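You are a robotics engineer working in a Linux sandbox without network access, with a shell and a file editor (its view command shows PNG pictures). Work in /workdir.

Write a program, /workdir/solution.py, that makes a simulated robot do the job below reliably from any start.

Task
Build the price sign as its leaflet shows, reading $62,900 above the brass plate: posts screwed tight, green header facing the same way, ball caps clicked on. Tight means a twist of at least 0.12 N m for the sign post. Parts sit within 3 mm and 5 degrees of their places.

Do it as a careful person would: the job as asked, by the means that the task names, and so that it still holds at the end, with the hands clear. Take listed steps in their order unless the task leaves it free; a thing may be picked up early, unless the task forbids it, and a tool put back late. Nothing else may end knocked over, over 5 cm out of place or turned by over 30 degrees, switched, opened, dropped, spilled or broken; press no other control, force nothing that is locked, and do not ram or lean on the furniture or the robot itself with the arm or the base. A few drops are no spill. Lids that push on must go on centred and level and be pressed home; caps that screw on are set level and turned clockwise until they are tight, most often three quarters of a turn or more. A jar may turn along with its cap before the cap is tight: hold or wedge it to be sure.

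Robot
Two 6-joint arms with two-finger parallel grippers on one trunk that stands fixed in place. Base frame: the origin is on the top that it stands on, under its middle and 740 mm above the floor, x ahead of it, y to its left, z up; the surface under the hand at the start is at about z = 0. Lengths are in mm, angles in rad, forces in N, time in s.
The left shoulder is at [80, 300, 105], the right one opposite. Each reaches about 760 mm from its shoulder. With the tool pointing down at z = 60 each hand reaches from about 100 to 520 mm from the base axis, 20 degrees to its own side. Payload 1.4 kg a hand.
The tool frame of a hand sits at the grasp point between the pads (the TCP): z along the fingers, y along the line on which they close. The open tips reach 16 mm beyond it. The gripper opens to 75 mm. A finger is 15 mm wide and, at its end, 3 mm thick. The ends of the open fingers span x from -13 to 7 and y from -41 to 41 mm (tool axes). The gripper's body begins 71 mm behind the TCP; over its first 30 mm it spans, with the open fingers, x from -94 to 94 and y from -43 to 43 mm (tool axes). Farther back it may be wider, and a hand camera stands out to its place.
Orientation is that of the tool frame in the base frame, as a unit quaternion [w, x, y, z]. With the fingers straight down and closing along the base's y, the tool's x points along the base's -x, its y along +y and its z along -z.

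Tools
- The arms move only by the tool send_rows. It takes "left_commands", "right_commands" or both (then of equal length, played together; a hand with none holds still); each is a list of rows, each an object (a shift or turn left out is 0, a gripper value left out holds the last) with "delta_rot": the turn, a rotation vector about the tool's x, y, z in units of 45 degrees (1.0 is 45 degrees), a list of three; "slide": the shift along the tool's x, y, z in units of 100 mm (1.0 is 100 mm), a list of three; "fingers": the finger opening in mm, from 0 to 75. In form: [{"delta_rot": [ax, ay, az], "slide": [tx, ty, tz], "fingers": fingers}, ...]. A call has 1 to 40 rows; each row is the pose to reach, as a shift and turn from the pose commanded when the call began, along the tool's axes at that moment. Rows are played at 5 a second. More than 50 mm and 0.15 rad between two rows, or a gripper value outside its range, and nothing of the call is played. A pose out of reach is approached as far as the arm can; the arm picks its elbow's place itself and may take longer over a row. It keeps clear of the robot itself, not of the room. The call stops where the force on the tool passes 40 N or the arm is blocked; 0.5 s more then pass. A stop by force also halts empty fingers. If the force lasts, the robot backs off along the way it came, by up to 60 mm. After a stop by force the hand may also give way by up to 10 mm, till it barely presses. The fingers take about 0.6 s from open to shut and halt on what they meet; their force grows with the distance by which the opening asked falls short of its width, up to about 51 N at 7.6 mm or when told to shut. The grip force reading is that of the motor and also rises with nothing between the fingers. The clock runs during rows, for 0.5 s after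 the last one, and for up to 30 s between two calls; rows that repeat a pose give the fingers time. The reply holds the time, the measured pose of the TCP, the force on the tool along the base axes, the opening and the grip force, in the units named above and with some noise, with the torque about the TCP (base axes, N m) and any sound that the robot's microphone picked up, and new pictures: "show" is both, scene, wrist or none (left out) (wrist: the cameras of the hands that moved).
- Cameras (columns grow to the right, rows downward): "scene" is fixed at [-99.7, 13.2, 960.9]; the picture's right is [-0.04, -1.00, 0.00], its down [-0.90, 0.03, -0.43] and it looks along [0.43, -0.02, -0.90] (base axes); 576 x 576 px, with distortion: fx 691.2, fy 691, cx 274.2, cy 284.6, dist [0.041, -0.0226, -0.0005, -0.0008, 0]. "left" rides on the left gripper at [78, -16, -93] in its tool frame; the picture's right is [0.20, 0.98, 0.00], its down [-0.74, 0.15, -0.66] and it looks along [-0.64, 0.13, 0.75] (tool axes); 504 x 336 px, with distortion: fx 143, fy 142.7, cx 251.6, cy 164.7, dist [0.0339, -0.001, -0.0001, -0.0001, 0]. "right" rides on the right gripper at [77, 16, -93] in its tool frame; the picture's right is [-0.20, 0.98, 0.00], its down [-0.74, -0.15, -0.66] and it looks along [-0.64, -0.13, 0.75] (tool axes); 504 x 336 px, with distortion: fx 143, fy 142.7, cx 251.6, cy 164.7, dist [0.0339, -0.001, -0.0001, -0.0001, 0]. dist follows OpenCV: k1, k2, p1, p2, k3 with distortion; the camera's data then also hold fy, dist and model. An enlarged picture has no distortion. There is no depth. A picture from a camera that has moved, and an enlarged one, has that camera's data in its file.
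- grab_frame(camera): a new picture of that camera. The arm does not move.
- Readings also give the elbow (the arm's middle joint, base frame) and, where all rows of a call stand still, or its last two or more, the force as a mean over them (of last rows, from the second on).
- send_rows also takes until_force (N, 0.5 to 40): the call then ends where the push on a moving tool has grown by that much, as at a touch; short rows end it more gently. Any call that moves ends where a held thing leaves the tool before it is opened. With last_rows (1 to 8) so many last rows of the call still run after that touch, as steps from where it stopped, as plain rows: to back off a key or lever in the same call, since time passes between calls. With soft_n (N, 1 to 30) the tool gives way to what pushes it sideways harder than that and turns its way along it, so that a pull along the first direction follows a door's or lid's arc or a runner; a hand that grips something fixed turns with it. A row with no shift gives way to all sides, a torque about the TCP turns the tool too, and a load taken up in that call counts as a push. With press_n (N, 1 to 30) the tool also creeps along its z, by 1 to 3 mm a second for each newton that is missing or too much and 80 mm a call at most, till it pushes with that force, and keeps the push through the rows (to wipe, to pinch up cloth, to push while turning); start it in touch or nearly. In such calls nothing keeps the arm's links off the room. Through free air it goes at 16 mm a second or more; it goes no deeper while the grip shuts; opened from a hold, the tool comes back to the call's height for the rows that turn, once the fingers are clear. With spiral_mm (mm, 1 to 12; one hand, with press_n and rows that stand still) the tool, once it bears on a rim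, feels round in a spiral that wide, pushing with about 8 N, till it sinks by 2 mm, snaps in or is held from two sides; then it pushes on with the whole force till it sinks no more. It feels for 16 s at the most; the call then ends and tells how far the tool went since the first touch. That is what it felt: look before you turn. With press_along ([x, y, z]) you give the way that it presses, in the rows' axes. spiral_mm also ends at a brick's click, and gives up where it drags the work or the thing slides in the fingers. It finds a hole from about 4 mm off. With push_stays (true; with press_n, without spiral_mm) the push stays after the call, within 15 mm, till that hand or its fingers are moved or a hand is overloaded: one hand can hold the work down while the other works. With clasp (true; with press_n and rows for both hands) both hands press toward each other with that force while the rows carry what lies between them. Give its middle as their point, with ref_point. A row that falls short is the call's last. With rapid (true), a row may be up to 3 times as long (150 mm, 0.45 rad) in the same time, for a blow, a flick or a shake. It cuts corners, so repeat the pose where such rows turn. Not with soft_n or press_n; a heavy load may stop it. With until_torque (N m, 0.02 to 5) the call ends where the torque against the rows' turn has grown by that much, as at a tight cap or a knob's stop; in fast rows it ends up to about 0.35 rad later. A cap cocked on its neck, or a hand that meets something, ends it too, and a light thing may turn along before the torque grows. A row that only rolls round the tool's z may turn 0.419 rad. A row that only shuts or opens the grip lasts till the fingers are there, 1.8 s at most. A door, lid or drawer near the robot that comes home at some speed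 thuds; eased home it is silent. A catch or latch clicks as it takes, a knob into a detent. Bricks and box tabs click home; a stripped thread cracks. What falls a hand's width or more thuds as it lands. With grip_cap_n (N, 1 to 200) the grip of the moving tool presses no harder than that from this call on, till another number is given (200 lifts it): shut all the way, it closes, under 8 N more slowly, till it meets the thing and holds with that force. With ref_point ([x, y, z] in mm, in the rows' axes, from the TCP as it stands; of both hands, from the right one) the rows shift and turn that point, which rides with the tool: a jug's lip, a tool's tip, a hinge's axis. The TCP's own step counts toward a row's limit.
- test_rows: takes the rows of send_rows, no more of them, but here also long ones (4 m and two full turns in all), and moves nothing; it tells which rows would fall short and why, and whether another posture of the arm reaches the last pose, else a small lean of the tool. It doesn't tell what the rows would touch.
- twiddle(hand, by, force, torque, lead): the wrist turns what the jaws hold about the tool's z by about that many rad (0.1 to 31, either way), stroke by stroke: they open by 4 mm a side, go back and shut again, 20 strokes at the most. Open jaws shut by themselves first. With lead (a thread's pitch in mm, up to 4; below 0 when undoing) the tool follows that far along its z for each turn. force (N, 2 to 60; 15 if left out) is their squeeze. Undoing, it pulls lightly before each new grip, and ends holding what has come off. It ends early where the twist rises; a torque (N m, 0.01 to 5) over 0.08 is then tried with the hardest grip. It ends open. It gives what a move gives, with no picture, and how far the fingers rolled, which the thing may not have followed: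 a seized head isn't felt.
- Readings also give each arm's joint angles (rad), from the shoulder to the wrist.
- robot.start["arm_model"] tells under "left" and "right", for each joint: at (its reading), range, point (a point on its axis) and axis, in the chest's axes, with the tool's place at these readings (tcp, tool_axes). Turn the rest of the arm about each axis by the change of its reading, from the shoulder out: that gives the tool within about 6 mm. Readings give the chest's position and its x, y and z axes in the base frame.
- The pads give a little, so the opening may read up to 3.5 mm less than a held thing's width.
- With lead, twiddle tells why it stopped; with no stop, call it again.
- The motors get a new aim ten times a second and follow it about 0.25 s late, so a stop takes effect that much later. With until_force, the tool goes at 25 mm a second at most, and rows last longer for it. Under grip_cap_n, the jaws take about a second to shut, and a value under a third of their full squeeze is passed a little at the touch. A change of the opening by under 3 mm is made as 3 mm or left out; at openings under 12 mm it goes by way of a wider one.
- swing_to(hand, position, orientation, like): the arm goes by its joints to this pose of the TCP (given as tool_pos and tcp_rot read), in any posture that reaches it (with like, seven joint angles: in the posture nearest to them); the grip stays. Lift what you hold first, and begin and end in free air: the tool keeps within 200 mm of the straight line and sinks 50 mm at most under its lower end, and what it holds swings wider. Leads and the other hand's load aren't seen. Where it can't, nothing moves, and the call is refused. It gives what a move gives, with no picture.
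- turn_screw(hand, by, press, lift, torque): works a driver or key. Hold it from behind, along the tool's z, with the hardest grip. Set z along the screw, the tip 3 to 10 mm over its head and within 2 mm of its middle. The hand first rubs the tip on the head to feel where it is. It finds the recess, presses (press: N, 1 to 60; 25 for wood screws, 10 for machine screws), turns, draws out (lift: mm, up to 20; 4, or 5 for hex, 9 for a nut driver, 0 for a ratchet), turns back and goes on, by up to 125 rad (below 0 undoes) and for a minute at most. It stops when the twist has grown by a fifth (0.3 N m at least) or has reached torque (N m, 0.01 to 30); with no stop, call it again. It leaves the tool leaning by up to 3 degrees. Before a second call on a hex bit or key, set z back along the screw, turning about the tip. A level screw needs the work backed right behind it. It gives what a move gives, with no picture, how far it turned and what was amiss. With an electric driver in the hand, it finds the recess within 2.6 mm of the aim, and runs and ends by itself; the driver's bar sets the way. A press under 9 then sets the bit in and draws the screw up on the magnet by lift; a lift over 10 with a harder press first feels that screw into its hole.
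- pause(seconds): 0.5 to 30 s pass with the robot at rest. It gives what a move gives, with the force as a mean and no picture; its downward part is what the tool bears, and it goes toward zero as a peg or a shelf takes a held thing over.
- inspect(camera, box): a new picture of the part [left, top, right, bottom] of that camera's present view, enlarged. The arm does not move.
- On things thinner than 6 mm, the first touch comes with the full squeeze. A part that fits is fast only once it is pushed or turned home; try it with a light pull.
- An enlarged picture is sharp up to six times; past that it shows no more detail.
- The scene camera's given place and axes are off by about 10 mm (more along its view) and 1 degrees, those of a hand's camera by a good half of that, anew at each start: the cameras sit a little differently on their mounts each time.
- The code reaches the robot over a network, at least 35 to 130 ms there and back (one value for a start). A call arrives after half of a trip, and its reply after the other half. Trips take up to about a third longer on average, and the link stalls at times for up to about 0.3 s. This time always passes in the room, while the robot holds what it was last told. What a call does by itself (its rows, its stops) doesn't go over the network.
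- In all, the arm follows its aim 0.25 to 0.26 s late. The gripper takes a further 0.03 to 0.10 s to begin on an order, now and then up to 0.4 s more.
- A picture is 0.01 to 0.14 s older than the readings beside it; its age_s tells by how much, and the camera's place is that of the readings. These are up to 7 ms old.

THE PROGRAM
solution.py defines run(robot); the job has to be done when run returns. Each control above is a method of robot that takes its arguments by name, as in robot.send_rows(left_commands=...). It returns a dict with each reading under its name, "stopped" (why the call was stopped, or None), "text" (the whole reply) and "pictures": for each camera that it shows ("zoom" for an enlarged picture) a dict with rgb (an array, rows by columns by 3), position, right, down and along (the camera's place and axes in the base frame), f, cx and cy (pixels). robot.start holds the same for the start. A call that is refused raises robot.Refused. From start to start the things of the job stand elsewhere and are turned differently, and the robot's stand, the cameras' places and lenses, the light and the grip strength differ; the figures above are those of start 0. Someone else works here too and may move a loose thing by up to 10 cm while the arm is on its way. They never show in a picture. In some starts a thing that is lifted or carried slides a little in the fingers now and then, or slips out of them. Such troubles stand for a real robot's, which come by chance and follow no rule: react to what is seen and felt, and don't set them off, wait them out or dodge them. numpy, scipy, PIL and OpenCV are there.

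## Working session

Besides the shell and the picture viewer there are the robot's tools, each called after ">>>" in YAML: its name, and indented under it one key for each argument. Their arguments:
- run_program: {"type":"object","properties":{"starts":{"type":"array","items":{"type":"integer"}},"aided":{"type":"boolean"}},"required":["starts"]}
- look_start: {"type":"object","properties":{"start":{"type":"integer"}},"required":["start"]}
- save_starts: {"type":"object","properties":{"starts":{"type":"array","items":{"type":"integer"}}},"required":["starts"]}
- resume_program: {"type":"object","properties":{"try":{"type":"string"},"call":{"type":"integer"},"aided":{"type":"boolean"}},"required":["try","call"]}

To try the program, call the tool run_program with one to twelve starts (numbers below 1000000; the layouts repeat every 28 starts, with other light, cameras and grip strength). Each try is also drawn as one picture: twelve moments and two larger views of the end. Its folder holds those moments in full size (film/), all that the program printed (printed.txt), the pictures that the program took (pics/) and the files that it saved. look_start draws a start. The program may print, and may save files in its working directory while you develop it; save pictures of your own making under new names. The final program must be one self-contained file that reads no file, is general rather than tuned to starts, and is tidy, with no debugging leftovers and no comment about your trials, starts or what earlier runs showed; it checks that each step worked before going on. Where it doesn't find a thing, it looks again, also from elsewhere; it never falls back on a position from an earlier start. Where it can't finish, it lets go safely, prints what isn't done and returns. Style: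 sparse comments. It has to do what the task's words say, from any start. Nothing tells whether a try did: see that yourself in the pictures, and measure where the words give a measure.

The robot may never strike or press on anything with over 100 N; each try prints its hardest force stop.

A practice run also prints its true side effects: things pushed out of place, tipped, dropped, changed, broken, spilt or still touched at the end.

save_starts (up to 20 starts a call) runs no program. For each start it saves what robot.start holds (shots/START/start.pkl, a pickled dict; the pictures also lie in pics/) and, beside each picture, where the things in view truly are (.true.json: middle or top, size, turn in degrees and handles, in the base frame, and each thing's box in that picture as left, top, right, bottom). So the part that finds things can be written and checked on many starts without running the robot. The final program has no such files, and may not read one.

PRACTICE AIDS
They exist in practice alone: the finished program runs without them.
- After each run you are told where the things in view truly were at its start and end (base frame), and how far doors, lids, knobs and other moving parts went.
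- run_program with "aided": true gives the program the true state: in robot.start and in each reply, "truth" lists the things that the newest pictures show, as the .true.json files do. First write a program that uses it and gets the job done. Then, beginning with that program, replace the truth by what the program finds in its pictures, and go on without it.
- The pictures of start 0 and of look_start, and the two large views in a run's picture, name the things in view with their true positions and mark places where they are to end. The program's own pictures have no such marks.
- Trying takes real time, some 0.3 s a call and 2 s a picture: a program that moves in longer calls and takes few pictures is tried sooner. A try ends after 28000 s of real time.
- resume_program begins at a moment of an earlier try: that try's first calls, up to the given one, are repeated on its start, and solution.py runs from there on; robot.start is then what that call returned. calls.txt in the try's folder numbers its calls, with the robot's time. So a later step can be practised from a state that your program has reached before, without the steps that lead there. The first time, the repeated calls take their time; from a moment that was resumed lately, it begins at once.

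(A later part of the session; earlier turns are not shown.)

```bash
cd /workdir; cat src/f_arm.py src/g_bench.py
```

```text
# ---------------------------------------------------------------- an arm

class Arm:
    """One arm: its readings, how it truly stands beside them, and its moves. Poses and angles are true ones."""

    PLAY, located = 0.003, True

    def __init__(self, robot, belief, side):
        self.robot, self.belief, self.name = robot, belief, side
        self.chain = Chain(robot.start, side)
        self.offset, self.sag, self.play = (belief.enrol(6) for _ in range(3))
        belief.fade(self.offset, 0, [0.025, 0.025, 0.025, 0.04, 0.04, 0.04])
        belief.fade(self.sag, 0, 0.02)
        belief.fade(self.play, 0, self.PLAY)
        self.fingers = {s: Thing(belief, kind) for s, kind in FINGERS.items()}
        self.read_q = self.held = self.cache = self.aim = None
        self.barred, self.heard = [], ""
        self.take(robot.start)
        self.camera = Camera(belief, side, robot.start["pictures"][side], self)
        outward = flat(*self.chain.points[0, :2], np.sign(self.chain.points[0, 1]) * 70 * DEG)
        self.rest = self.chain.inverse(outward @ shift(270, 0, 260) @ DOWN @ turn(Y, -40 * DEG))

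    def take(self, reply):
        def reading(key):
            return np.array(reply[f"{self.name}_{key}"], float)

        self.gap, self.force, self.moment = float(reading("finger_gap")), reading("wrist_force"), reading("moment")
        self.angles = reading("joint angles")[Chain.JOINTS]
        self.stand(pose(Rotation.from_quat(np.roll(reading("tcp_rot"), -1)).as_matrix(), reading("tool_pos")))
        self.aim = self.read
        self.heard += str(reply.get("heard", ""))
        for s, finger in self.fingers.items():
            finger.attach(self, shift(y=s * self.gap / 2), 0)
        return reply

    def stand(self, read):
        q = self.chain.inverse(read)
        q = q if np.abs(q - self.angles).max() < 0.08 else self.angles
        if self.read_q is not None:
            keep = np.exp(-np.abs(q - self.read_q) / 0.5 - norm(q - self.read_q) / 2)
            self.belief.fade(self.play, keep, self.PLAY * np.sqrt(1 - keep ** 2))
        self.read, self.read_q, self.load = read, q, self.loads(q)

    def loads(self, q):
        """The weight's lever on each joint, roughly 1 at full reach."""
        T, points, axes = self.chain.forward(q)
        masses = [(T[..., :3, :3] @ [-40, 0, -110] + T[..., :3, 3], 6),
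                  ((points[..., 2, :] + points[..., 3, :]) / 2, 3), ((points[..., 1, :] + points[..., 2, :]) / 2, 2)]
        return sum((np.cross(at[..., None, :] - points, -Z) * axes).sum(-1) * (np.arange(6) < joints)
                   for at, joints in masses) / 400

    def bend(self, load):
        x = self.belief.x
        return x[self.offset] + x[self.sag] * load + x[self.play]

    @property
    def q(self):
        return self.read_q + self.bend(self.load)

    def stance(self):
        q = self.q
        if self.cache is None or (self.cache[0] != q).any():
            self.cache = q, self.chain.forward(q), {}
        return self.cache[1]

    @property
    def pose(self):
        return self.stance()[0]

    def rates(self):
        _, points, axes = self.stance()
        screws = np.c_[np.cross(points, axes), axes].T
        J = self.belief.rates()
        J[:, self.offset], J[:, self.sag], J[:, self.play] = screws, screws * self.load, screws
        return J

    def readings_for(self, q):
        return q - self.bend(self.loads(q - self.bend(self.load)))

    def margin(self, q):
        return self.chain.margin(self.readings_for(q))

    def balls(self, q, gap):
        """Centres and radii of balls that enclose the gripper and the links; the fingers come first."""
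        T, points, _ = self.chain.forward(q)
        tool = np.vstack([(FINGER_BALLS + [0, gap / 2, 0, 0]) * [1, s, 1, 1] for s in (-1, 1)]
                         + [PALM_BALLS, [*self.camera.rel[:3, 3], 23]])
        links = [points[..., j, :] * (1 - t) + points[..., j + 1, :] * t
                 for j, steps in ((1, 4), (2, 5), (3, 2), (4, 1)) for t in np.arange(steps) / steps]
        centres = tool[:, :3] @ np.swapaxes(T[..., :3, :3], -1, -2) + T[..., None, :3, 3]
        return np.concatenate([centres, np.stack(links, -2)], -2), np.r_[tool[:, 3], np.full(len(links), 48)]

    def own_room(self, q, centres, radii):
        """How far balls are from the arm's own upper link, column and foot plate."""
        points = self.chain.forward(q)[1]
        foot, gaps = points[:, :1] * (1, 1, 0), []
        for a, b, radius in ((points[:, 1:2], points[:, 2:3], 38), (foot, points[:, 1:2], 52),
                             (foot + 20 * X - 85 * Y, foot + 20 * X + 85 * Y, 28)):
            t = np.clip(((centres - a) * (b - a)).sum(-1) / ((b - a) ** 2).sum(-1), 0, 1)
            gaps.append(norm(centres - a - t[..., None] * (b - a), axis=-1) - radii - radius)
        return np.min(gaps, (0, 2))

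    def hides(self, _, eye, pts):
        self.stance()
        if self.gap not in self.cache[2]:
            self.cache[2][self.gap] = self.balls(self.q, self.gap)
        centres, radii = self.cache[2][self.gap]
        keep = (radii > 8) & (norm(centres - eye, axis=1) > radii + 20)
        return passes_near(eye, pts, centres[keep], radii[keep] + 0.008 * norm(centres[keep] - eye, axis=1))

    def commands(self, rows, **extra):
        return {f"{self.name}_commands": [{"delta_rot": (rotvec(D) * 4 / np.pi).tolist(),
                                           "slide": (D[:3, 3] / 100).tolist(), **extra} for D in rows]}

    def send(self, rows, fingers=None, **options):
        """Play rows, given as poses relative to the aim: where the tool tends to come to rest under its command."""
        extra = {} if fingers is None else {"fingers": float(np.clip(fingers, 0, 75))}
        aim = self.aim @ rows[-1]
        reply = self.take(self.robot.send_rows(**self.commands(rows, **extra), **options))
        if not (reply["stopped"] or "press_n" in options or fell_short(reply)):
            self.aim = blend(aim, self.read, min(1, 0.35 + norm(untwist(rows[-1]) * np.repeat([1, 200], 3)) / 60))
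        log(f"  {self.name} {len(rows)} rows", options, "at", self.pose[:3, 3].round(1), "F", self.force, "M", self.moment, "gap", self.gap, reply["stopped"], reply["clock"])  #dbg
        return reply

    def reaches(self, q):
        rows = self.rows_to(np.linspace(self.q, q, 21)[1:])
        return "no clear posture" not in self.robot.test_rows(**self.commands(rows))["text"]

    def rows_to(self, qs):
        model = self.chain.forward(self.read_q)[0]
        return inv(self.aim) @ self.read @ inv(model) @ self.chain.forward(self.readings_for(qs))[0]

    def follow(self, path, **options):
        """Go through a list of joint angles; returns the last reply."""
        fine = np.vstack([np.linspace(a, b, int(np.abs(b - a).max() / 0.01) + 2) for a, b in zip(path, path[1:])])
        T = self.chain.forward(fine)[0]
        steps = np.maximum(norm(np.diff(T[:, :3, 3], axis=0), axis=1) / 32, norm(np.diff(T[:, :3, :3], axis=0), axis=(1, 2)) / 0.15)
        way = np.r_[0, np.cumsum(steps)]
        count = int(way[-1]) + 1
        marks = np.r_[np.linspace(0, way[-1], count + 1)[1:-1], way[-1] - min(0.3, way[-1] / count / 2), way[-1]]
        qs = np.stack([np.interp(marks, way, angles) for angles in fine.T], 1)
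        parts = np.array_split(qs, (len(qs) - 1) // 24 + 1)
        for part in parts:
            rows = self.rows_to(part)
            rows = np.concatenate([between(np.eye(4), rows[0], 40), rows[1:]])
            reply = self.send(rows, **{k: v for k, v in options.items() if k != "show" or part is parts[-1]})
            if reply["stopped"]:
                break
        return reply

    def move(self, T, step=25., hold=0, **options):
        """Go straight to a pose nearby."""
        goal = self.rows_to(self.chain.inverse(T))
        if np.isnan(goal).any():
            goal = inv(self.pose) @ T
        return self.send(between(np.eye(4), goal, step) + [goal] * hold, **options)

    def grip(self, gap, **options):
        return self.send([np.eye(4)] * 3, fingers=gap, **options)

    def roll(self, angle, step, **options):
        return self.send([turn(Z, a) for a in np.linspace(0, angle, int(abs(angle) / step) + 2)[1:]], **options)

    def press(self, force, rows=5, **options):
        """Push straight down with that force."""
        return self.send([np.eye(4)] * rows, press_n=force, press_along=(-self.pose[2, :3]).tolist(), **options)


def fell_short(reply):
    return "out of reach" in reply["text"]


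def between(A, B, step):
    """Poses from just after A to B, at most step mm apart."""
    count = int(max(norm(B[:3, 3] - A[:3, 3]) / step, norm(rotvec(inv(A) @ B)) / 0.12)) + 1
    return [blend(A, B, t) for t in np.arange(1, count + 1) / count]


# ---------------------------------------------------------------- finding the things

class Trouble(Exception):
    """A step did not work out."""


class Bench:
    """The cameras, the arms and the things on the table."""

    def __init__(self, robot):
        self.robot, self.belief = robot, Belief()
        self.arms = [Arm(robot, self.belief, side) for side in ("left", "right")]
        self.scene = Camera(self.belief, "scene", robot.start["pictures"]["scene"])
        self.plinth, self.rack, self.leaflet, self.header, self.trunk = (
            Thing(self.belief, kind) for kind in (PLINTH, RACK, LEAFLET, HEADER, TRUNK))
        self.posts, self.caps, self.tiles = ([Thing(self.belief, kind) for _ in range(count)]
                                             for kind, count in ((POST, 2), (CAP, 2), (TILE, 8)))
        self.trunk.attach(self.belief, np.eye(4), 0)
        for k, tile in enumerate(self.tiles):
            tile.attach(self.rack, rack_slot(k), IN_SLOT)
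        self.things = [self.leaflet, self.plinth, self.rack, self.header, *self.posts, *self.caps, *self.tiles]

    def other(self, arm):
        return self.arms[arm is self.arms[0]]

    def located(self):
        return [thing for thing in self.things if thing.located] + [self.trunk]

    def landmarks(self):
        return [self.plinth, self.rack] + [part for part in (*self.posts, self.header) if part.parent is self.plinth]

    def blockers(self):
        return self.located() + [part for arm in self.arms for part in (arm, *arm.fingers.values())]

    def shoot(self, camera, reply=None):
        if not reply or camera.name not in reply["pictures"]:
            reply = self.robot.grab_frame(camera=camera.name)
        return Picture(reply["pictures"][camera.name], camera)

    def zoom(self, camera, pts, most=6., border=1.15):
        """An enlarged picture that takes in the points."""
        size = camera.lens.size
        px = np.clip(camera.lens.pixels(pts), 0, size)
        half = size * np.clip((border * np.ptp(px, axis=0) / size).max(), 1 / most, 0.99) / 2
        middle = np.clip((px.min(0) + px.max(0)) / 2, half, size - half)
        corners = np.r_[middle - half, middle + half].round().astype(int)
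        return Picture(self.robot.inspect(camera=camera.name, box=corners.tolist())["pictures"]["zoom"], camera)

    def observe(self, pictures, things, doubt=None):
        things = [thing for thing in dict.fromkeys(things) if thing.located]
        shares = self.belief.observe(pictures, things, self.blockers(), doubt)
        snap(pictures, things, self)  #dbg
        return shares

    def check(self, pictures, things, landmarks=()):
        """Like observe, but things whose outline fits badly are also tried with more freedom."""
        before = self.belief.state()
        shares = self.observe(pictures, [*things, *landmarks])
        for thing in things:
            if shares.get(thing, 1) > 0.65 or not (thing.parent is self.belief or thing.parent in self.arms):
                continue
            after = self.belief.state()
            self.belief.x, self.belief.P = (part.copy() for part in before)
            thing.loosen(on_table(7, 2 + 100 / thing.shape.radius) if thing.parent is self.belief else SLIDING)
            loosened = self.belief.state()
            again = self.observe(pictures, [*things, *landmarks])
            if again.get(thing, 0) > max(SEEN, shares[thing] + 0.15):
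                log("  LOOSENED", thing.name)  #dbg
                before, shares = loosened, again
            else:
                self.belief.x, self.belief.P = after
        return shares

    def hidden(self, eye, pts, but):
        return np.any([b.hides(b.pose, eye, pts) for b in self.blockers() if b not in but], 0)

    def unexplained(self, pic, but=None):
        """A mask of the pixels that show free table within the job's area, or things not yet located."""
        grid = np.mgrid[4:pic.size[1]:8, 4:pic.size[0]:8][::-1].transpose(1, 2, 0)
        spots = pic.on_plane(grid.reshape(-1, 2), 30)
        free = (spots[:, 0] > -30) & (norm(spots, axis=1) < 1100)
        if self.leaflet.located:
            free &= (apply(inv(self.leaflet.pose), spots)[:, 1] < 45) & (np.abs(spots[:, 1]) < 520)
        for part in self.arms:
            free &= ~part.hides(part.pose, pic.pose[:3, 3], spots)
        free = cv2.resize(free.reshape(grid.shape[:2]).astype(np.uint8), None, fx=8, fy=8, interpolation=cv2.INTER_NEAREST)
        free = window(free, (0, 0), pic.size) > 0
        for thing in self.located():
            if thing not in (self.leaflet, self.trunk, but):
                free &= cv2.dilate(pic.mask(thing.shape, thing.pose).astype(np.uint8), np.ones((5, 5))) == 0
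        return free

    def votes(self, pic, kind, but=None):
        material = "paper" if kind is TILE else kind.shape.material
        against = 0.15 if kind in (PLINTH, RACK, LEAFLET) else 0.5
        return ((pic.likeness(material) - against) / (1 - against) * self.unexplained(pic, but)).astype(np.float32)

    def forget_moved(self, pic):
        """Drop the places of those things on the table that the scene picture no longer shows there."""
        for thing in self.things[1:]:
            if thing.parent is not self.belief:
                continue
            if thing.shape.radius > 100:
                slid = best_overlap(pic, self.votes(pic, thing.kind, thing), thing.shape, thing.pose, 120)[2]
                log("slid", thing.name, (slid - thing.pose)[:3, 3].round(1))  #dbg
                if norm((slid - thing.pose)[:3, 3]) > 12:
                    thing.parent = None
                    continue
            if self.check([self.zoom(self.scene, thing.points())], [thing]).get(thing, 1) < SEEN:
                thing.parent = None

    def search(self, pic):
        """Locate those missing things that the picture shows."""
        for thing in (self.leaflet, self.plinth, self.rack, self.header):
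            if not thing.located:
                self.search_large(pic, thing)
        for group in (self.posts + self.caps, self.tiles):
            tried = []
            for _ in range(10):
                missing = [thing for thing in group if thing.parent is None]
                if not missing:
                    break
                spots = [px for px in patches(pic, self.votes(pic, missing[0].kind), 110)
                         if all(norm(px - old) > 3 for old in tried)]
                if not spots:
                    break
                tried.append(spots[0])
                self.search_small(pic, spots[0], missing)

    def search_large(self, pic, thing):
        votes = self.votes(pic, thing.kind)
        trials = [best_pose(pic, votes, thing.kind, px) for px in patches(pic, votes, 1000)[:3]]
        for gain, fill, T in sorted(trials, key=lambda trial: -trial[0])[:2]:
            log("large", thing.name, round(gain), round(fill, 2), T[:3, 3].round(), round(yaw_of(T) / DEG))  #dbg
            if fill < 0.2:
                continue
            if T[:3, 0] @ thing.rel[:3, 0] < 0:
                T = T @ turn(Z, np.pi)
            thing.attach(self.belief, T, on_table(40, 4))
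            if thing is self.leaflet:
                return
            close = self.zoom(pic.camera, thing.points())
            if self.observe([close], [thing], doubts(4, 2, 2, 1, 0.7, 1)).get(thing, 0) > SEEN:
                if thing is self.header:
                    self.read_header(close)
                return
            thing.parent = None

    def search_small(self, pic, px, missing):
        spot = pic.on_plane(px, 30)
        if not within_job(spot):
            return
        close = self.zoom(pic.camera, spot + 45 * np.r_[np.eye(3), -np.eye(3)], most=6 if pic.camera is self.scene else 3)
        votes = self.votes(close, missing[0].kind)
        kinds = [TILE] if missing[0].kind is TILE else [POST, CAP]
        gain, fill, T, kind = max(((*best_pose(close, votes, kind, close.pixels(spot)), kind) for kind in kinds),
                                  key=lambda trial: trial[0])
        thing = next((thing for thing in missing if thing.kind is kind), None)
        log("small", kind.name, round(gain), round(fill, 2), T[:3, 3].round(), T[:3, 2].round(2))  #dbg
        if thing and fill > 0.5:
            thing.attach(self.belief, T, on_table(40, 8), apply(T, thing.shape.centre))
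            if self.observe([close], [thing], doubts(1, 1, 1, 3, 3, 3)).get(thing, 0) < SEEN and fill < 0.7:
                thing.parent = None

    def read_header(self, pic):
        """Tell the header's front, which bears light lettering, from its plain back."""
        for side in (np.eye(4), turn(Z, np.pi)):
            face = pic.face(self.header.pose @ side, (-73, 73), -4, (19, 38))
            if face is not None:
                dark, light = np.percentile(face.mean(-1), [20, 85])
                log("header text", light / dark)  #dbg
                self.header.redefine(side if light > 1.3 * dark else side @ turn(Z, np.pi))

    def shows_plate(self, pic):
        face = pic.face(self.plinth.pose, (-45, 45), -36, (-4, 32), least=0.03)
        log("plate", face is not None and np.median(pic.likeness("brass", face) * (1 - pic.likeness("red", face)), 1).max())  #dbg
        return face is not None and np.median(pic.likeness("brass", face) * (1 - pic.likeness("red", face)), 1).max() > 0.3

    def read_tile(self, pic, tile):
        """Find a tile's sign, and with it its front and its top."""
        middle, readings = shift(*tile.shape.centre), []
        for flip in (np.eye(4), *(middle @ turn(axis, np.pi) @ inv(middle) for axis in (X, Y, Z))):
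            face = pic.face(tile.pose @ flip, (-21, 21), -4, (14, 66))
            if face is not None:
                readings.append((*read_glyph(face), flip))
        sign, fit, flip = max(readings, key=lambda reading: reading[1], default=(None, 0, None))
        if fit > 0.75:
            tile.sign = sign
            tile.redefine(flip)


def within_job(spot):
    return abs(spot[1]) < 520 and 0 < spot[0] < 620
```

```bash
cd /workdir; cat src/h_plan.py
```

```text
# ---------------------------------------------------------------- planning

Site = namedtuple("Site", "anchor rel entry grasps", defaults=[None])
Hold = namedtuple("Hold", "cost spin out")


def level_spins(kind, T, grasp, step=15):
    """The turns of a round part about its axis that leave the closing line level and the fingers pointing down."""
    spins = np.array([turn(Z, angle) for angle in np.arange(0, 360 if kind.round else 1, step) * DEG])
    tools = T @ spins @ grasp.pose
    return spins[(np.abs(tools[:, 2, 1]) < 0.15) & (tools[:, 2, 2] < -0.05)]


class Planner:
    """Chooses hands, grasps, viewpoints and routes that keep clear of everything."""

    def __init__(self, bench):
        self.bench, self.dice, self.foreseen = bench, np.random.default_rng(0), []

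    def gaps(self, pts, ignore=()):
        """How far points are from the located things and from the sides of the job's area."""
        things = [(thing.shape, thing.pose) for thing in self.bench.located() if thing not in ignore]
        across = [thing.pose[1, 3] for thing in self.bench.located()]
        side = np.minimum(max(420, max(across) + 80) - pts[:, 1], pts[:, 1] - min(-420, min(across) - 80))
        gaps = np.minimum(np.maximum(side, pts[:, 2] - 75), np.maximum(side + 110, pts[:, 2] - 170))
        for shape, T in things + self.foreseen:
            gaps = np.minimum(gaps, shape.distance(apply(inv(T), pts)))
        return gaps

    def room(self, arm, q, gap, ignore=(), other_q=None, slack=0):
        """The least clearance of an arm and of what it holds, for each row of joint angles."""
        centres, radii = arm.balls(q, gap)
        own = arm.own_room(q, centres[:, radii < 45], radii[radii < 45])
        if arm.held and arm.held not in ignore:
            T = arm.chain.forward(q)[0] @ arm.held.rel
            centres = np.concatenate([centres, arm.held.shape.skin @ T[:, :3, :3].transpose(0, 2, 1) + T[:, None, :3, 3]], 1)
            radii = np.r_[radii, np.zeros(len(arm.held.shape.skin))]
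        pts = centres.reshape(-1, 3)
        gaps = np.minimum(self.gaps(pts, [arm.held, *ignore]), pts[:, 2])
        other = self.bench.other(arm)
        balls, sizes = other.balls(other.q if other_q is None else other_q, other.gap)
        column = other.chain.points[0] * [(1, 1, 1), (1, 1, 0.3)]
        balls, sizes = np.r_[balls[sizes > 8], column], np.r_[sizes[sizes > 8], 50, 50]
        gaps = np.minimum(gaps, (cdist(pts, balls) - sizes).min(1) + slack)
        return np.minimum(2 * own + slack, (gaps.reshape(len(q), -1) - radii).min(1))

    def way_out(self, thing, T, entry):
        """Two shifts from a pose: up and out of its seat, then to where the thing can be carried off."""
        for height, aside in itertools.product(entry + np.arange(16, 100, 12), (0, -24, 24)):
            offset = height * Z + aside * unit(T[:3, 1] * (1, 1, 0))
            if self.gaps(apply(T, thing.shape.skin) + offset, [thing]).min() >= 13:
                break
        return height * Z, offset

    @staticmethod
    def strain(arm, tools):
        """Joint angles for tool poses, and a cost that grows toward the joints' limits and with the reach."""
        q = arm.chain.inverse(tools)
        margin, reach = arm.margin(q), norm(tools[..., :2, 3] - arm.chain.points[0, :2], axis=-1)
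        cost = (2 * ramp(-margin, -0.25, 0) ** 2 + 4 * ramp(reach, 350, 750) ** 2 + 4 * ramp(-reach, -260, -60) ** 2
                + 0.5 * (q[..., 5] / 2) ** 2 + 0.5 * (q[..., 4] - np.pi / 2) ** 2)
        for barred in arm.barred:
            cost = np.where(np.abs(q - barred).max(-1) < 0.2, np.inf, cost)
        return q, np.where(margin > 0.05, cost, np.inf)

    def holds(self, thing, T, entry, allowed=None, askew=False, slack=0):
        """For each arm and grasp, the cheapest way to hold a thing at T and to lift it from there.

        A lying cap may be approached askew: it swings into line as the fingers close on its ball.
        Where nothing else serves, the hand may come closer to the robot, which checks that itself.
        """
        found, out, top = {}, self.way_out(thing, T, entry), apply(T, thing.shape.pts)[:, 2].max()
        for arm, (k, grasp) in itertools.product(self.bench.arms, enumerate(thing.kind.grasps)):
            spins = level_spins(thing.kind, T, grasp)
            if not len(spins) or (allowed and k not in allowed):
                continue
            slants = np.array([0, -16, 16, -32, 32] if askew and thing.kind is CAP and T[2, 2] < 0.5 else [0]) * DEG
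            swings = [shift(z=BALL) @ turn(T[2, :3], slant) @ shift(z=-BALL) for slant in slants]
            spins, slants = np.concatenate([swing @ spins for swing in swings]), np.repeat(slants, len(spins))
            tools = T @ spins @ (inv(thing.rel) if thing is arm.held and k == thing.grasp else grasp.pose)
            above = self.lifted(arm, tools, top + ABOVE - tools[0, 2, 3])
            q, cost = self.strain(arm, np.stack([tools, shift(*out[0]) @ tools, shift(*out[1]) @ tools, above], 1))
            cost = grasp.cost + cost.max(1) + 8 * np.abs(slants) + slack / 4
            rows = np.flatnonzero(np.isfinite(cost))
            if not len(rows):
                continue
            room = self.room(arm, q[rows].reshape(-1, 6), grasp.width + OPENING, [thing], self.bench.other(arm).rest, slack)
            room = room.reshape(-1, 4)
            cost[rows] += np.where((room > [1, 3, 6, 6]).all(1), 3 * ramp(-room[:, 1:].min(1), -25, 0) ** 2, np.inf)
            best = cost.argmin()
            if np.isfinite(cost[best]):
                found[arm, k] = Hold(cost[best], spins[best], out)
        return found or ({} if slack or not askew else self.holds(thing, T, entry, allowed, askew, 25))

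    def relays(self, thing, starts, ends):
        """Sites where a thing held in one of the ways starts can be set down and be taken in one of the ways ends."""
        bench, kind, sites = self.bench, thing.kind, []
        if kind is TILE:
            taken = [tile.rel[0, 3] for tile in bench.tiles if tile.parent is bench.rack and tile is not thing]
            sites = [(0, Site(bench.rack, rack_slot(k), 11)) for k in range(8)
                     if all(abs(rack_slot(k)[0, 3] - x) > 20 for x in taken)]
        places = np.array([shift(x, y) for x in range(120, 481, 30) for y in range(-330, 331, 30)])
        wanted, rated = (25 if kind is HEADER else 60), []
        for rest, yaws in kind.rests if kind is CAP else kind.rests[:1]:
            for yaw in np.arange(0, 360 if len(yaws) > 1 else 1, 15 if kind is HEADER else 30) * DEG:
                stance = turn(Z, yaw) @ rest
                skin = apply(stance, thing.shape.skin[::3])
                free = self.gaps((places[:, None, :3, 3] + skin).reshape(-1, 3), [thing]).reshape(len(places), -1).min(1)
                spots, costs = places[free > 14] @ stance, {}
                for arm, k in {*starts, *ends}:
                    tools = spots[:, None] @ level_spins(kind, stance, kind.grasps[k], 45) @ kind.grasps[k].pose
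                    costs[arm, k] = kind.grasps[k].cost + self.strain(arm, tools)[1].min(1, initial=np.inf)
                total = (np.min([starts[key] + costs[key] for key in starts], 0) + 3 * ramp(-free[free > 14], -wanted, 0)
                         + np.min([ends[key].cost + costs[key] for key in ends], 0))
                rated += [(total[k], 3 * ramp(-free[free > 14][k], -wanted, 0), spots[k]) for k in np.argsort(total)[:3]]
        rated.sort(key=lambda entry: entry[0])
        return sites + [(cramped + 3 * (kind is TILE), Site(bench.belief, T, 0)) for _, cramped, T in rated[:16]]

    def onward(self, thing, site, starts, direct=True):
        """The cheapest of the given holds to go on with, and the site and hold that it leads to next."""
        def at(site):
            return self.holds(thing, site.anchor.pose @ site.rel, site.entry, site.grasps)

        ends = at(site)
        plans = [(starts[key] + ends[key].cost, key, site, ends[key]) for key in starts if key in ends and direct]
        if starts and ends and min((plan[0] for plan in plans), default=np.inf) > 6 + min(starts.values()):
            for extra, relay in self.relays(thing, starts, ends):
                there = at(relay)
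                rest = min((there[key].cost + ends[key].cost for key in there if key in ends), default=np.inf)
                plans += [(starts[key] + there[key].cost + rest + extra + 3, key, relay, there[key])
                          for key in starts if key in there]
        return min((plan for plan in plans if np.isfinite(plan[0])), key=lambda plan: plan[0], default=None)

    @staticmethod
    def lifted(arm, tools, height, most=25):
        """Tool poses lifted by that much; they lean outward where the joints need it."""
        across = unit(np.cross(tools[:, :3, 3] - arm.chain.points[0], Z))
        tries = np.array([shift(z=height) @ tools for _ in range(0, most, 8)])
        for lean, poses in zip(range(0, most, 8), tries):
            poses[:, :3, :3] = Rotation.from_rotvec(across * lean * DEG).as_matrix() @ tools[:, :3, :3]
        return tries[(arm.margin(arm.chain.inverse(tries)) > 0.08).argmax(0), np.arange(len(tools))]

    def above(self, arm, tool, thing):
        return self.lifted(arm, tool[None], thing.points()[:, 2].max() + ABOVE - tool[2, 3])[0]

    def raised(self, arm, q, height):
        higher = arm.chain.inverse(self.lifted(arm, arm.chain.forward([q])[0], height, 70)[0])
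        return higher if arm.margin(higher) > 0.04 else q

    def route(self, arm, goal, gap, margin=22):
        """Joint angles that lead clear to the goal."""
        start = arm.q
        ends = self.room(arm, np.array([start, goal]), gap)

        def rate(path):
            q = np.vstack([np.linspace(a, b, int(np.abs(b - a).max() / 0.04) + 2) for a, b in zip(path, path[1:])])
            T = arm.chain.forward(q)[0]
            steps = norm(np.diff(T[:, :3, 3], axis=0), axis=1) + 40 * norm(np.diff(q, axis=0), axis=1)
            way = np.r_[0, np.cumsum(steps)]
            need = np.minimum(margin, np.minimum(ends[0] + 0.12 * way, ends[1] + 0.12 * way[::-1]) - 2.5)
            room = self.room(arm, q, gap)
            risk = 3 * ramp(-room, -50, 0) + 2 * ramp(-T[:, 2, 3], -170, -90)
            return max(0, (need - room).max()), steps @ (1 + risk[1:]), room.min()

        lifts = [[self.raised(arm, q, max(least, level - arm.chain.forward(q)[0][2, 3])) for q in (start, goal)]
                 for least, level in ((0, 130), (25, 170), (50, 210), (90, 260))]
        paths = [[start, goal]] + [[start, *pair, goal] for pair in lifts]
        rated = [(rate(path), path) for path in paths]
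        for _ in range(80):
            if min(score for score, _ in rated)[0] == 0:
                break
            a, b = lifts[self.dice.integers(4)]
            via = self.raised(arm, (a + b) / 2 + self.dice.normal(0, 0.35, 6), self.dice.uniform(0, 120))
            if arm.margin(via) > 0.04:
                rated.append((rate([start, a, via, b, goal]), [start, a, via, b, goal]))
        (lack, _, least), path = min(rated, key=lambda entry: entry[0])
        log("  route", len(path), "lack", round(lack, 1), "ends", ends.round(1))  #dbg
        if lack and least < min(margin / 4, ends.min() - 5):
            raise Trouble("there is no clear way for the arm")
        return path

    def vantage(self, arm, pts, facing=Z, near=130, margin=40, but=()):
        """Joint angles from which the hand's camera sees points well, from the side that they face."""
        middle, count = pts.mean(0), 4000
        away = unit(self.dice.normal(size=(count, 3)) + Z + facing)
        eye = middle + away * self.dice.uniform(near, near + 200, (count, 1))
        right = unit(np.cross(away, self.dice.normal(size=(count, 3))))
        cameras = np.tile(np.eye(4), (count, 1, 1))
        cameras[:, :3] = np.stack([right, np.cross(-away, right), -away, eye], -1)
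        cameras = cameras @ turn(X, -22 * DEG)
        seen = (pts - eye[:, None]) @ cameras[:, :3, :3]
        x, y = (seen[..., :2] / np.maximum(seen[..., 2:], 1)).transpose(2, 0, 1)
        q = arm.chain.inverse(cameras @ inv(arm.camera.rel))
        good = ((np.abs(x) < 1.3) & (y > -0.95) & (y < -0.08)).all(1) & (away @ facing > 0.3) & (arm.margin(q) > 0.1)
        cost = norm(eye - middle, axis=1) / np.maximum(away @ facing, 0.01) ** 0.7 + 25 * norm(q - arm.q, axis=1)
        best = np.flatnonzero(good)[np.argsort(cost[good])][:600]
        for k in best[self.room(arm, q[best], arm.gap) > margin] if len(best) else ():
            if not self.bench.hidden(eye[k], pts, [arm, *arm.fingers.values(), *but]).any() and arm.reaches(q[k]):
                return q[k]
        return None
```

```bash
cd /workdir; cat src/i_job.py; cat dev/dbg.py dev/q5.py
```

```text
# ---------------------------------------------------------------- looking and handling

class Hands:
    """Looking, picking up and setting down."""

    def __init__(self, robot):
        self.bench = Bench(robot)
        self.planner = Planner(self.bench)

    def travel(self, arm, goal, fingers=None, margin=22, **options):
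        path = self.planner.route(arm, goal, max(arm.gap, fingers or 0), margin)
        reply = arm.follow(path, fingers=fingers, **options)
        if reply["stopped"]:
            raise Trouble(f"the {arm.name} arm was stopped: {reply['stopped']}")
        return reply

    def go(self, arm, T, step=12, **options):
        reply = arm.move(T, step, **options)
        log("  err", (arm.pose - T)[:3, 3].round(2), (rotvec(inv(T) @ arm.pose) / DEG).round(2))  #dbg
        if reply["stopped"]:
            raise Trouble(f"the {arm.name} hand was stopped: {reply['stopped']}")
        if fell_short(reply) and norm((arm.pose - T)[:3, 3]) > 3:
            arm.barred.append(arm.chain.inverse(T))
            raise Trouble(f"the {arm.name} arm fell short")

    def park(self, arm):
        if np.abs(arm.q - arm.rest).max() > 0.15:
            self.travel(arm, arm.rest)

    def wake(self):
        """Find each hand camera's place from its view of the fingers, and clear the scene camera's view."""
        for arm in self.bench.arms:
            self.look_at_fingers(arm)
            arm.follow([arm.q, self.planner.raised(arm, arm.q, 45), self.planner.raised(arm, arm.q, 130), arm.rest])

    def look_at_fingers(self, arm):
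        fingers = list(arm.fingers.values())
        self.bench.observe([self.bench.zoom(arm.camera, np.vstack([f.points() for f in fingers]), border=1.4)], fingers)

    def look(self, arm, things, pts=None, reply=None):
        """Update things with the hand's camera, in a zoom on pts or in the whole view; tells which are amiss."""
        bench = self.bench
        pic = bench.shoot(arm.camera, reply) if pts is None else bench.zoom(arm.camera, pts, most=3)
        shares = bench.check([pic], things, bench.landmarks())
        return pic, [thing for thing in things if shares.get(thing, 1) < SEEN]

    def view(self, arm, things, pts, facing, but=()):
        """Go to where the hand's camera sees points from the side that they face, and take a close picture."""
        self.park(self.bench.other(arm))
        q = self.planner.vantage(arm, pts, facing, but=[*things, *but])
        if q is None:
            return None
        self.look(arm, [], reply=self.travel(arm, q, 55, margin=40, show="wrist"))
        return self.look(arm, things, pts)[0]

    def arms_for(self, pts):
        return sorted(self.bench.arms, key=lambda arm: norm(arm.chain.points[0] - pts.mean(0)))

    def survey(self):
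        """Bring the places of all things up to date: from the scene camera, and from the hands where that fails."""
        bench = self.bench
        for arm in bench.arms:
            self.park(arm)
        pic = bench.shoot(bench.scene)
        bench.forget_moved(pic)
        bench.search(pic)
        snap([pic], bench.located(), bench)  #dbg
        for y, x in itertools.product((330, 110, -110, -330), (160, 400)):
            if all(thing.located for thing in bench.things[1:]):
                return
            pts = np.array([x, y, 20.]) + 70 * np.array([X, Y, -X, -Y])
            arm = self.arms_for(pts)[0]
            self.park(bench.other(arm))
            q = self.planner.vantage(arm, pts, near=200, margin=90, but=bench.things)
            if q is not None:
                bench.search(self.look(arm, [], reply=self.travel(arm, q, margin=90, show="wrist"))[0])

    def read_tiles(self, tiles):
        """Read tiles that stand or lie together, from either side."""
        for side in (1, -1):
            tiles = [tile for tile in tiles if tile.sign is None]
            if not tiles:
                return
            pts = np.vstack([apply(tile.pose, [(x, 0, z) for x in (-21, 21) for z in (14, 66)]) for tile in tiles])
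            facing = -side * tiles[0].pose[:3, 1]
            for arm in self.arms_for(pts) if facing[2] > -0.5 else ():
                if pic := self.view(arm, [], pts, facing, self.bench.tiles):
                    for tile in tiles:
                        self.bench.read_tile(pic, tile)
                    self.look_at_fingers(arm)
                    break

    def find_plate(self):
        """Make the plinth's front the side that bears the brass plate."""
        bench, plinth = self.bench, self.bench.plinth

        def plate():
            return apply(plinth.pose, [(x, -36, z) for x in (-50, 50) for z in (4, 24)])

        if bench.shows_plate(bench.zoom(bench.scene, plate())):
            return
        plain = []
        for side in ("far", "near"):
            plinth.redefine(turn(Z, np.pi))
            views = (self.view(arm, [plinth], plate(), -plinth.pose[:3, 1]) for arm in self.arms_for(plate()))
            if pic := next(filter(None, views), None):
                if bench.shows_plate(pic):
                    return
                plain.append(side)
        if len(plain) != 1:
            raise Trouble("the brass plate was not found")
        if plain == ["near"]:
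            plinth.redefine(turn(Z, np.pi))

    def surround(self, thing, arm, k, hold):
        """Bring the open fingers round a thing."""
        grasp = thing.kind.grasps[k]
        log("PICK", thing.name, thing.sign, arm.name, k, thing.pose[:3, 3].round(1))  #dbg

        def goal():
            return thing.pose @ hold.spin @ grasp.pose

        reply = self.travel(arm, arm.chain.inverse(self.planner.above(arm, goal(), thing)), grasp.width + OPENING, show="wrist")
        if thing.parent is self.bench.belief:
            thing.loosen(on_table(1, 30 / thing.shape.radius))
        amiss = self.look(arm, [thing], reply=reply)[1]
        self.go(arm, self.planner.above(arm, goal(), thing))
        if self.look(arm, [thing], thing.points())[1] and amiss:
            raise Trouble(f"the {thing.name} is not where it was")
        self.go(arm, goal(), 8, until_force=15)
        self.look(arm, [thing], thing.points())
        self.go(arm, goal())

    def close_on(self, thing, arm, k, force=200):
        width = thing.kind.grasps[k].width
        arm.grip(0, grip_cap_n=force)
        if not width - 4.5 < arm.gap < width + 2:
            arm.grip(width + OPENING)
            raise Trouble(f"the fingers did not close on the {thing.name}")

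    def leave(self, thing, arm):
        """Open the fingers, lift the hand and look back at a thing."""
        arm.grip(arm.gap + OPENING)
        self.go(arm, self.planner.above(arm, arm.pose, thing))
        self.look(arm, [thing], thing.points())

    def pick(self, thing, arm, k, hold):
        self.surround(thing, arm, k, hold)
        self.close_on(thing, arm, k)
        thing.attach(arm, squeezed(inv(arm.pose) @ thing.pose @ hold.spin, thing.kind.grasps[k]), GRIPPED, 0 * Z)
        arm.held, thing.grasp, thing.site, start = thing, k, None, arm.pose
        self.go(arm, shift(*hold.out[0]) @ start, 8)
        if hold.out[1][:2].any():
            self.go(arm, shift(*hold.out[1]) @ start)

    def put(self, arm, site, hold, fit):
        bench, thing = self.bench, arm.held
        log("PUT", thing.name, arm.name, (site.anchor.pose @ site.rel)[:3, 3].round(1))  #dbg
        watched = [thing] + [site.anchor] * (site.anchor is not bench.belief)

        def goal(offset=0 * Z):
            return shift(*offset) @ site.anchor.pose @ site.rel @ hold.spin @ inv(thing.rel)

        def look():
            return self.look(arm, watched, np.r_[thing.points(), apply(site.anchor.pose @ site.rel, thing.shape.pts)])[1]

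        amiss = self.look(arm, watched, reply=self.travel(arm, arm.chain.inverse(goal(hold.out[1])), show="wrist"))[1]
        self.go(arm, goal(hold.out[1]))
        if hold.out[1][:2].any():
            self.go(arm, goal(hold.out[0]))
        if site.anchor in look() and site.anchor in amiss:
            raise Trouble(f"the {site.anchor.name} is not where it was")
        for attempt in range(3):
            for height in (8, 3.5):
                self.go(arm, goal((site.entry + height) * Z), hold=1)
                look()
            seated = fit(arm, goal, site)
            if site.anchor is not bench.belief:
                site.anchor.loosen(on_table(1, 0.3))
            if seated:
                break
            self.go(arm, shift(z=site.entry + 10 - height_over(arm, goal)) @ arm.pose, 6)
            thing.loosen(SLIDING / 2)
            look()
        else:
            raise Trouble(f"the {thing.name} would not go into its place")
        look()
        log("  rel", untwist(inv(site.anchor.pose @ site.rel @ hold.spin) @ thing.pose).round(2))  #dbg
        seat = shift(z=max(0, height_over(arm, goal) - 1)) @ site.rel @ hold.spin
        thing.attach(site.anchor, seat, on_table(1.5, 2) if site.anchor is bench.belief else IN_SLOT + doubts(0, 0, 1, 0, 0, 0))
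        arm.held, thing.site = None, site
        self.leave(thing, arm)

    def lower(self, arm, goal, site, slack=3.5, force=10):
        """Lower the held thing, feeling for the opening if it stops short; tells whether it went down."""
        arm.move(goal(-1.5 * Z), step=2.5, until_force=6)
        if height_over(arm, goal) > slack:
            arm.press(force, **({"spiral_mm": 4} if site.entry else {}))
        if arm.gap < 2:
            raise Trouble(f"the {arm.held.name} slipped from the fingers")
        return height_over(arm, goal) <= slack

    def attainable(self, arm, tools):
        """Ask the robot about tool poses, and bar those that it cannot take."""
        blocked = [q for q in arm.chain.inverse(np.array(tools)) if not arm.reaches(q)]
        arm.barred += blocked
        log("BARRED" if blocked else "", blocked)  #dbg
        return not blocked

    def bring(self, thing, site, fit):
        """Take a thing to a site, setting it down and taking it anew on the way where the arm needs that."""
        bench, planner = self.bench, self.planner
        for _ in range(12):
            held = thing.parent in bench.arms
            if held:
                starts = {(thing.parent, thing.grasp): 0}
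                plan = planner.onward(thing, site, starts, direct=False) or planner.onward(thing, site, starts)
            else:
                holds = planner.holds(thing, thing.pose, 0 if thing.parent is bench.belief else 12, askew=True)
                plan = planner.onward(thing, site, {key: hold.cost for key, hold in holds.items()})
            if plan is None:
                break
            _, (arm, k), stop, hold = plan
            self.park(bench.other(arm))
            places = [stop.anchor.pose @ stop.rel @ hold.spin] + ([] if held else [thing.pose @ holds[arm, k].spin])
            if not self.attainable(arm, [place @ thing.kind.grasps[k].pose for place in places]):
                continue
            if not held:
                self.pick(thing, arm, k, holds[arm, k])
            self.put(arm, stop, hold, fit if stop is site else self.lower)
            if stop is site:
                return
        raise Trouble(f"no way was found to bring the {thing.name} to its place")

    def return_to(self, thing):
        """Bring the fingers round a part that is in its place; returns the arm and the grasp."""
        holds = self.planner.holds(thing, thing.pose, 0, thing.site.grasps)
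        for (arm, k), hold in sorted(holds.items(), key=lambda item: item[1].cost):
            self.park(self.bench.other(arm))
            if self.attainable(arm, [thing.pose @ hold.spin @ thing.kind.grasps[k].pose]):
                self.surround(thing, arm, k, hold)
                return arm, k
        raise Trouble(f"the {thing.name} is out of reach")

    def back_off(self):
        """Note what has left the fingers and lift the hands clear."""
        for arm in self.bench.arms:
            if arm.held and arm.gap < arm.held.kind.grasps[arm.held.grasp].width - 4.5:
                log("DROPPED", arm.held.name)  #dbg
                arm.held.parent = arm.held.sign = None
                arm.held = None
            if arm.pose[2, 3] < 150:
                arm.follow([arm.q, self.planner.raised(arm, arm.q, 35)])


def height_over(arm, goal):
    log("  left", (arm.pose - goal())[:3, 3].round(2))  #dbg
    return (arm.pose - goal())[2, 3]


def squeezed(rel, grasp):
    """A part's pose in the tool once the pads have centred it and laid it along themselves."""
    wanted = inv(grasp.pose)
    off = untwist(rel @ inv(wanted))
    return twist(off * [1, 0, 1, 0, 1, 0]) @ wanted


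# ---------------------------------------------------------------- the job

Step = namedtuple("Step", "name parts sign site fit fasten", defaults=[None])


class Job(Hands):
    def __init__(self, robot):
        super().__init__(robot)
        self.steps, self.done = list(self.leaflet()), []

    def leaflet(self):
        """The steps in the leaflet's order."""
        bench, plinth = self.bench, self.bench.plinth
        ends, shoulder = (("left", -STUD_X), ("right", STUD_X)), POST_FOOT + POST_SHOULDER
        for k, sign in enumerate(PRICE):
            yield Step(f"tile {k + 1}", bench.tiles, sign, Site(plinth, plinth_slot(k), PLINTH_TOP - SLOT_FLOOR), self.lower)
        for name, x in ends:
            yield Step(f"{name} post", bench.posts, None, Site(plinth, shift(x, 0, POST_FOOT), 11.5, [0]), self.start_thread, self.tighten)
        yield Step("header", [bench.header], None, Site(plinth, shift(z=shoulder), 24), self.lower)
        for name, x in ends:
            yield Step(f"{name} cap", bench.caps, None, Site(plinth, shift(x, 0, shoulder + BAR), 12), self.push_on, self.click)

    def roll_range(self, arm, gap):
        """How far the hand can roll back and on without meeting anything."""
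        limits = []
        for sense in (-1, 1):
            angles = sense * np.arange(0, 4.2, 0.1)
            q = arm.chain.inverse(np.array([arm.pose @ turn(Z, angle) for angle in angles]))
            free = (arm.margin(q) > 0.05) & (self.planner.room(arm, q, gap, self.bench.posts) > 0)
            limits.append(angles[max(0, np.argmin(np.r_[free, False]) - 1)])
        return limits

    def spin_on(self, arm):
        """A quick stroke with a light grip, which slips before the thread can suffer."""
        arm.grip(0, grip_cap_n=12)
        before = arm.read_q[5]  #dbg
        arm.roll(self.roll_range(arm, 20)[1], 0.3, until_torque=0.1)
        log("  SPIN", round(arm.read_q[5] - before, 2))  #dbg

    def start_thread(self, arm, goal, site):
        seated = self.lower(arm, goal, site, slack=8)
        if seated:
            self.spin_on(arm)
        return seated

    def tighten(self, post):
        """Turn a post stroke by stroke until a slow stroke with the hardest grip meets the torque."""
        site, plinth = post.site, self.bench.plinth
        post.attach(plinth, site.rel @ shift(z=3), SCREWED * [1, 1, 3, 1, 1, 1])
        arm, k = self.return_to(post)
        for _ in range(16):
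            arm.roll(self.roll_range(arm, 32)[0], 0.38, fingers=32)
            plinth.loosen(on_table(1, 0.3))
            post.loosen(doubts(0, 0, 1.5, 0, 0, 0))
            self.look(arm, [post], np.r_[post.points(), apply(post.pose, 45 * np.array([X, Y, -X, -Y]))])
            axis = plinth.pose @ site.rel @ shift(z=70) @ DOWN
            self.go(arm, axis @ turn(Z, yaw_of(inv(axis) @ arm.pose)), hold=1)
            self.close_on(post, arm, k)
            before = arm.read_q[5]  #dbg
            tight = "torque" in (arm.roll(0.5, 0.04, until_torque=0.2)["stopped"] or "")
            log("  STROKE", round(arm.read_q[5] - before, 2), tight, (post.rel - site.rel)[:3, 3].round(2))  #dbg
            if tight:
                break
            self.spin_on(arm)
            arm.grip(32)
        else:
            raise Trouble("the post did not get tight")
        self.leave(post, arm)

    def push_on(self, arm, goal, site):
        arm.heard = ""
        self.lower(arm, goal, site, slack=0.5, force=25)
        return "snap" in arm.heard or height_over(arm, goal) < site.entry - 4

    def click(self, cap):
        """Press a cap home with a fresh, straight grip, unless it was heard to snap on."""
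        for attempt in range(3):
            if any("snap" in arm.heard for arm in self.bench.arms):
                break
            if attempt == 2:
                raise Trouble("the cap did not click")
            arm, k = self.return_to(cap)
            self.close_on(cap, arm, k)
            arm.press(30, rows=15)
            cap.loosen(doubts(0, 0, 3, 0, 0, 0))
            self.bench.plinth.loosen(on_table(1, 0.3))
            self.leave(cap, arm)
        for arm in self.bench.arms:
            arm.heard = ""

    def make_room(self, cap):
        """Move a cap aside early if the growing sign would shut it in."""
        planner = self.planner

        def costs():
            return {key: hold.cost for key, hold in planner.holds(cap, cap.pose, 0, askew=True).items()}

        now = costs()
        planner.foreseen = [(step.parts[0].shape, step.site.anchor.pose @ step.site.rel) for step in self.steps[:-2]]
        shut_in = now and min(costs().values(), default=np.inf) > min(now.values()) + 4
        site = min((step.site for step in self.steps[-2:]), key=lambda site: norm((site.anchor.pose @ site.rel - cap.pose)[:3, 3]))
        plan = shut_in and planner.onward(cap, site, now, direct=False)
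        planner.foreseen = []
        if plan:
            self.bring(cap, plan[2], self.lower)

    def choose(self, step):
        free = [part for part in step.parts if part.located and part.sign == step.sign
                and (part.site is step.site or part.parent is not step.site.anchor)]
        if not free:
            raise Trouble("the part was not found")
        place = (step.site.anchor.pose @ step.site.rel)[:3, 3]
        return min(free, key=lambda part: (part.parent not in self.bench.arms, norm(part.pose[:3, 3] - place)))

    def perform(self, step):
        part = self.choose(step)
        if part.site is not step.site:
            self.bring(part, step.site, step.fit)
        if step.fasten:
            step.fasten(part)
        log("  FINAL", untwist(inv(step.site.rel) @ part.rel).round(2))  #dbg

    def build(self, skip=0):
        bench = self.bench
        self.wake()
        self.survey()
        self.find_plate()
        self.read_tiles(bench.tiles[:4])
        self.read_tiles(bench.tiles[4:])
        log("SIGNS", [tile.sign for tile in bench.tiles])  #dbg
        for cap in bench.caps:
            self.make_room(cap)
        for step in self.steps[skip:]:
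            for attempt in range(4):
                try:
                    log("STEP", step.name, attempt)  #dbg
                    if attempt:
                        self.back_off()
                        self.survey()
                    self.perform(step)
                    self.done.append(step)
                    break
                except Trouble as trouble:
                    log("TROUBLE", trouble)  #dbg
                    print(step.name, trouble)
            else:
                break
        self.back_off()
        for arm in bench.arms:
            self.park(arm)


import pickle, time, traceback
np.set_printoptions(precision=2, suppress=True, linewidth=200)
_LOG = []
_N = [0]


def log(*a):
    with open("log.txt", "a") as f:
        print(*a, file=f)


def snap(pictures, things, bench):
    for pic in pictures:
        im = (255 * (np.clip(pic.rgb, 0, 255) / 255) ** .7).astype('u1')[..., ::-1].copy()
        C = inv(pic.pose)
        for t in things:
            T = C @ t.pose
            for m, p, _, o in t.shape.contours(inv(T)[:3, 3], 2.):
                q = apply(T, p); q = q[q[:, 2] > 5]
                u = pic.project(q).round().astype(int)
                u = u[(u >= 0).all(1) & (u[:, 0] < im.shape[1]) & (u[:, 1] < im.shape[0])]; im[u[:, 1], u[:, 0]] = (255, 255, 0)
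        cv2.putText(im, str(_N[0]), (3, 16), 0, .55, (0, 255, 255), 2)
        cv2.imwrite("s%03d.jpg" % _N[0], im, [cv2.IMWRITE_JPEG_QUALITY, 92]); log("  snap", _N[0], pic.camera.name); _N[0] += 1


class Recorder:
    def __init__(self, robot):
        self.robot, self.start, self.Refused, self.n = robot, robot.start, robot.Refused, 0
        self.file = open("rec.pkl", "wb"); pickle.dump(robot.start, self.file)

    def __getattr__(self, name):
        def call(**kw):
            self.n += 1
            try:
                r = getattr(self.robot, name)(**kw)
            except self.robot.Refused as e:
                pickle.dump((name, kw, str(e)), self.file); log("REFUSED", name, e); raise
            pickle.dump((name, kw, r), self.file); self.file.flush()
            if name not in ("inspect", "grab_frame"):
                text = r["text"]
                extra = [l for l in text.split("\n") if not l.startswith(("left_", "right_", "clock", "chest"))]
                log("   #%d" % self.n, name, " ".join(extra)[:400])
            return r
        return call
def run(robot):
    try:
        Job(Recorder(robot)).build(SKIP)
    except Exception:
        traceback.print_exc()
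```

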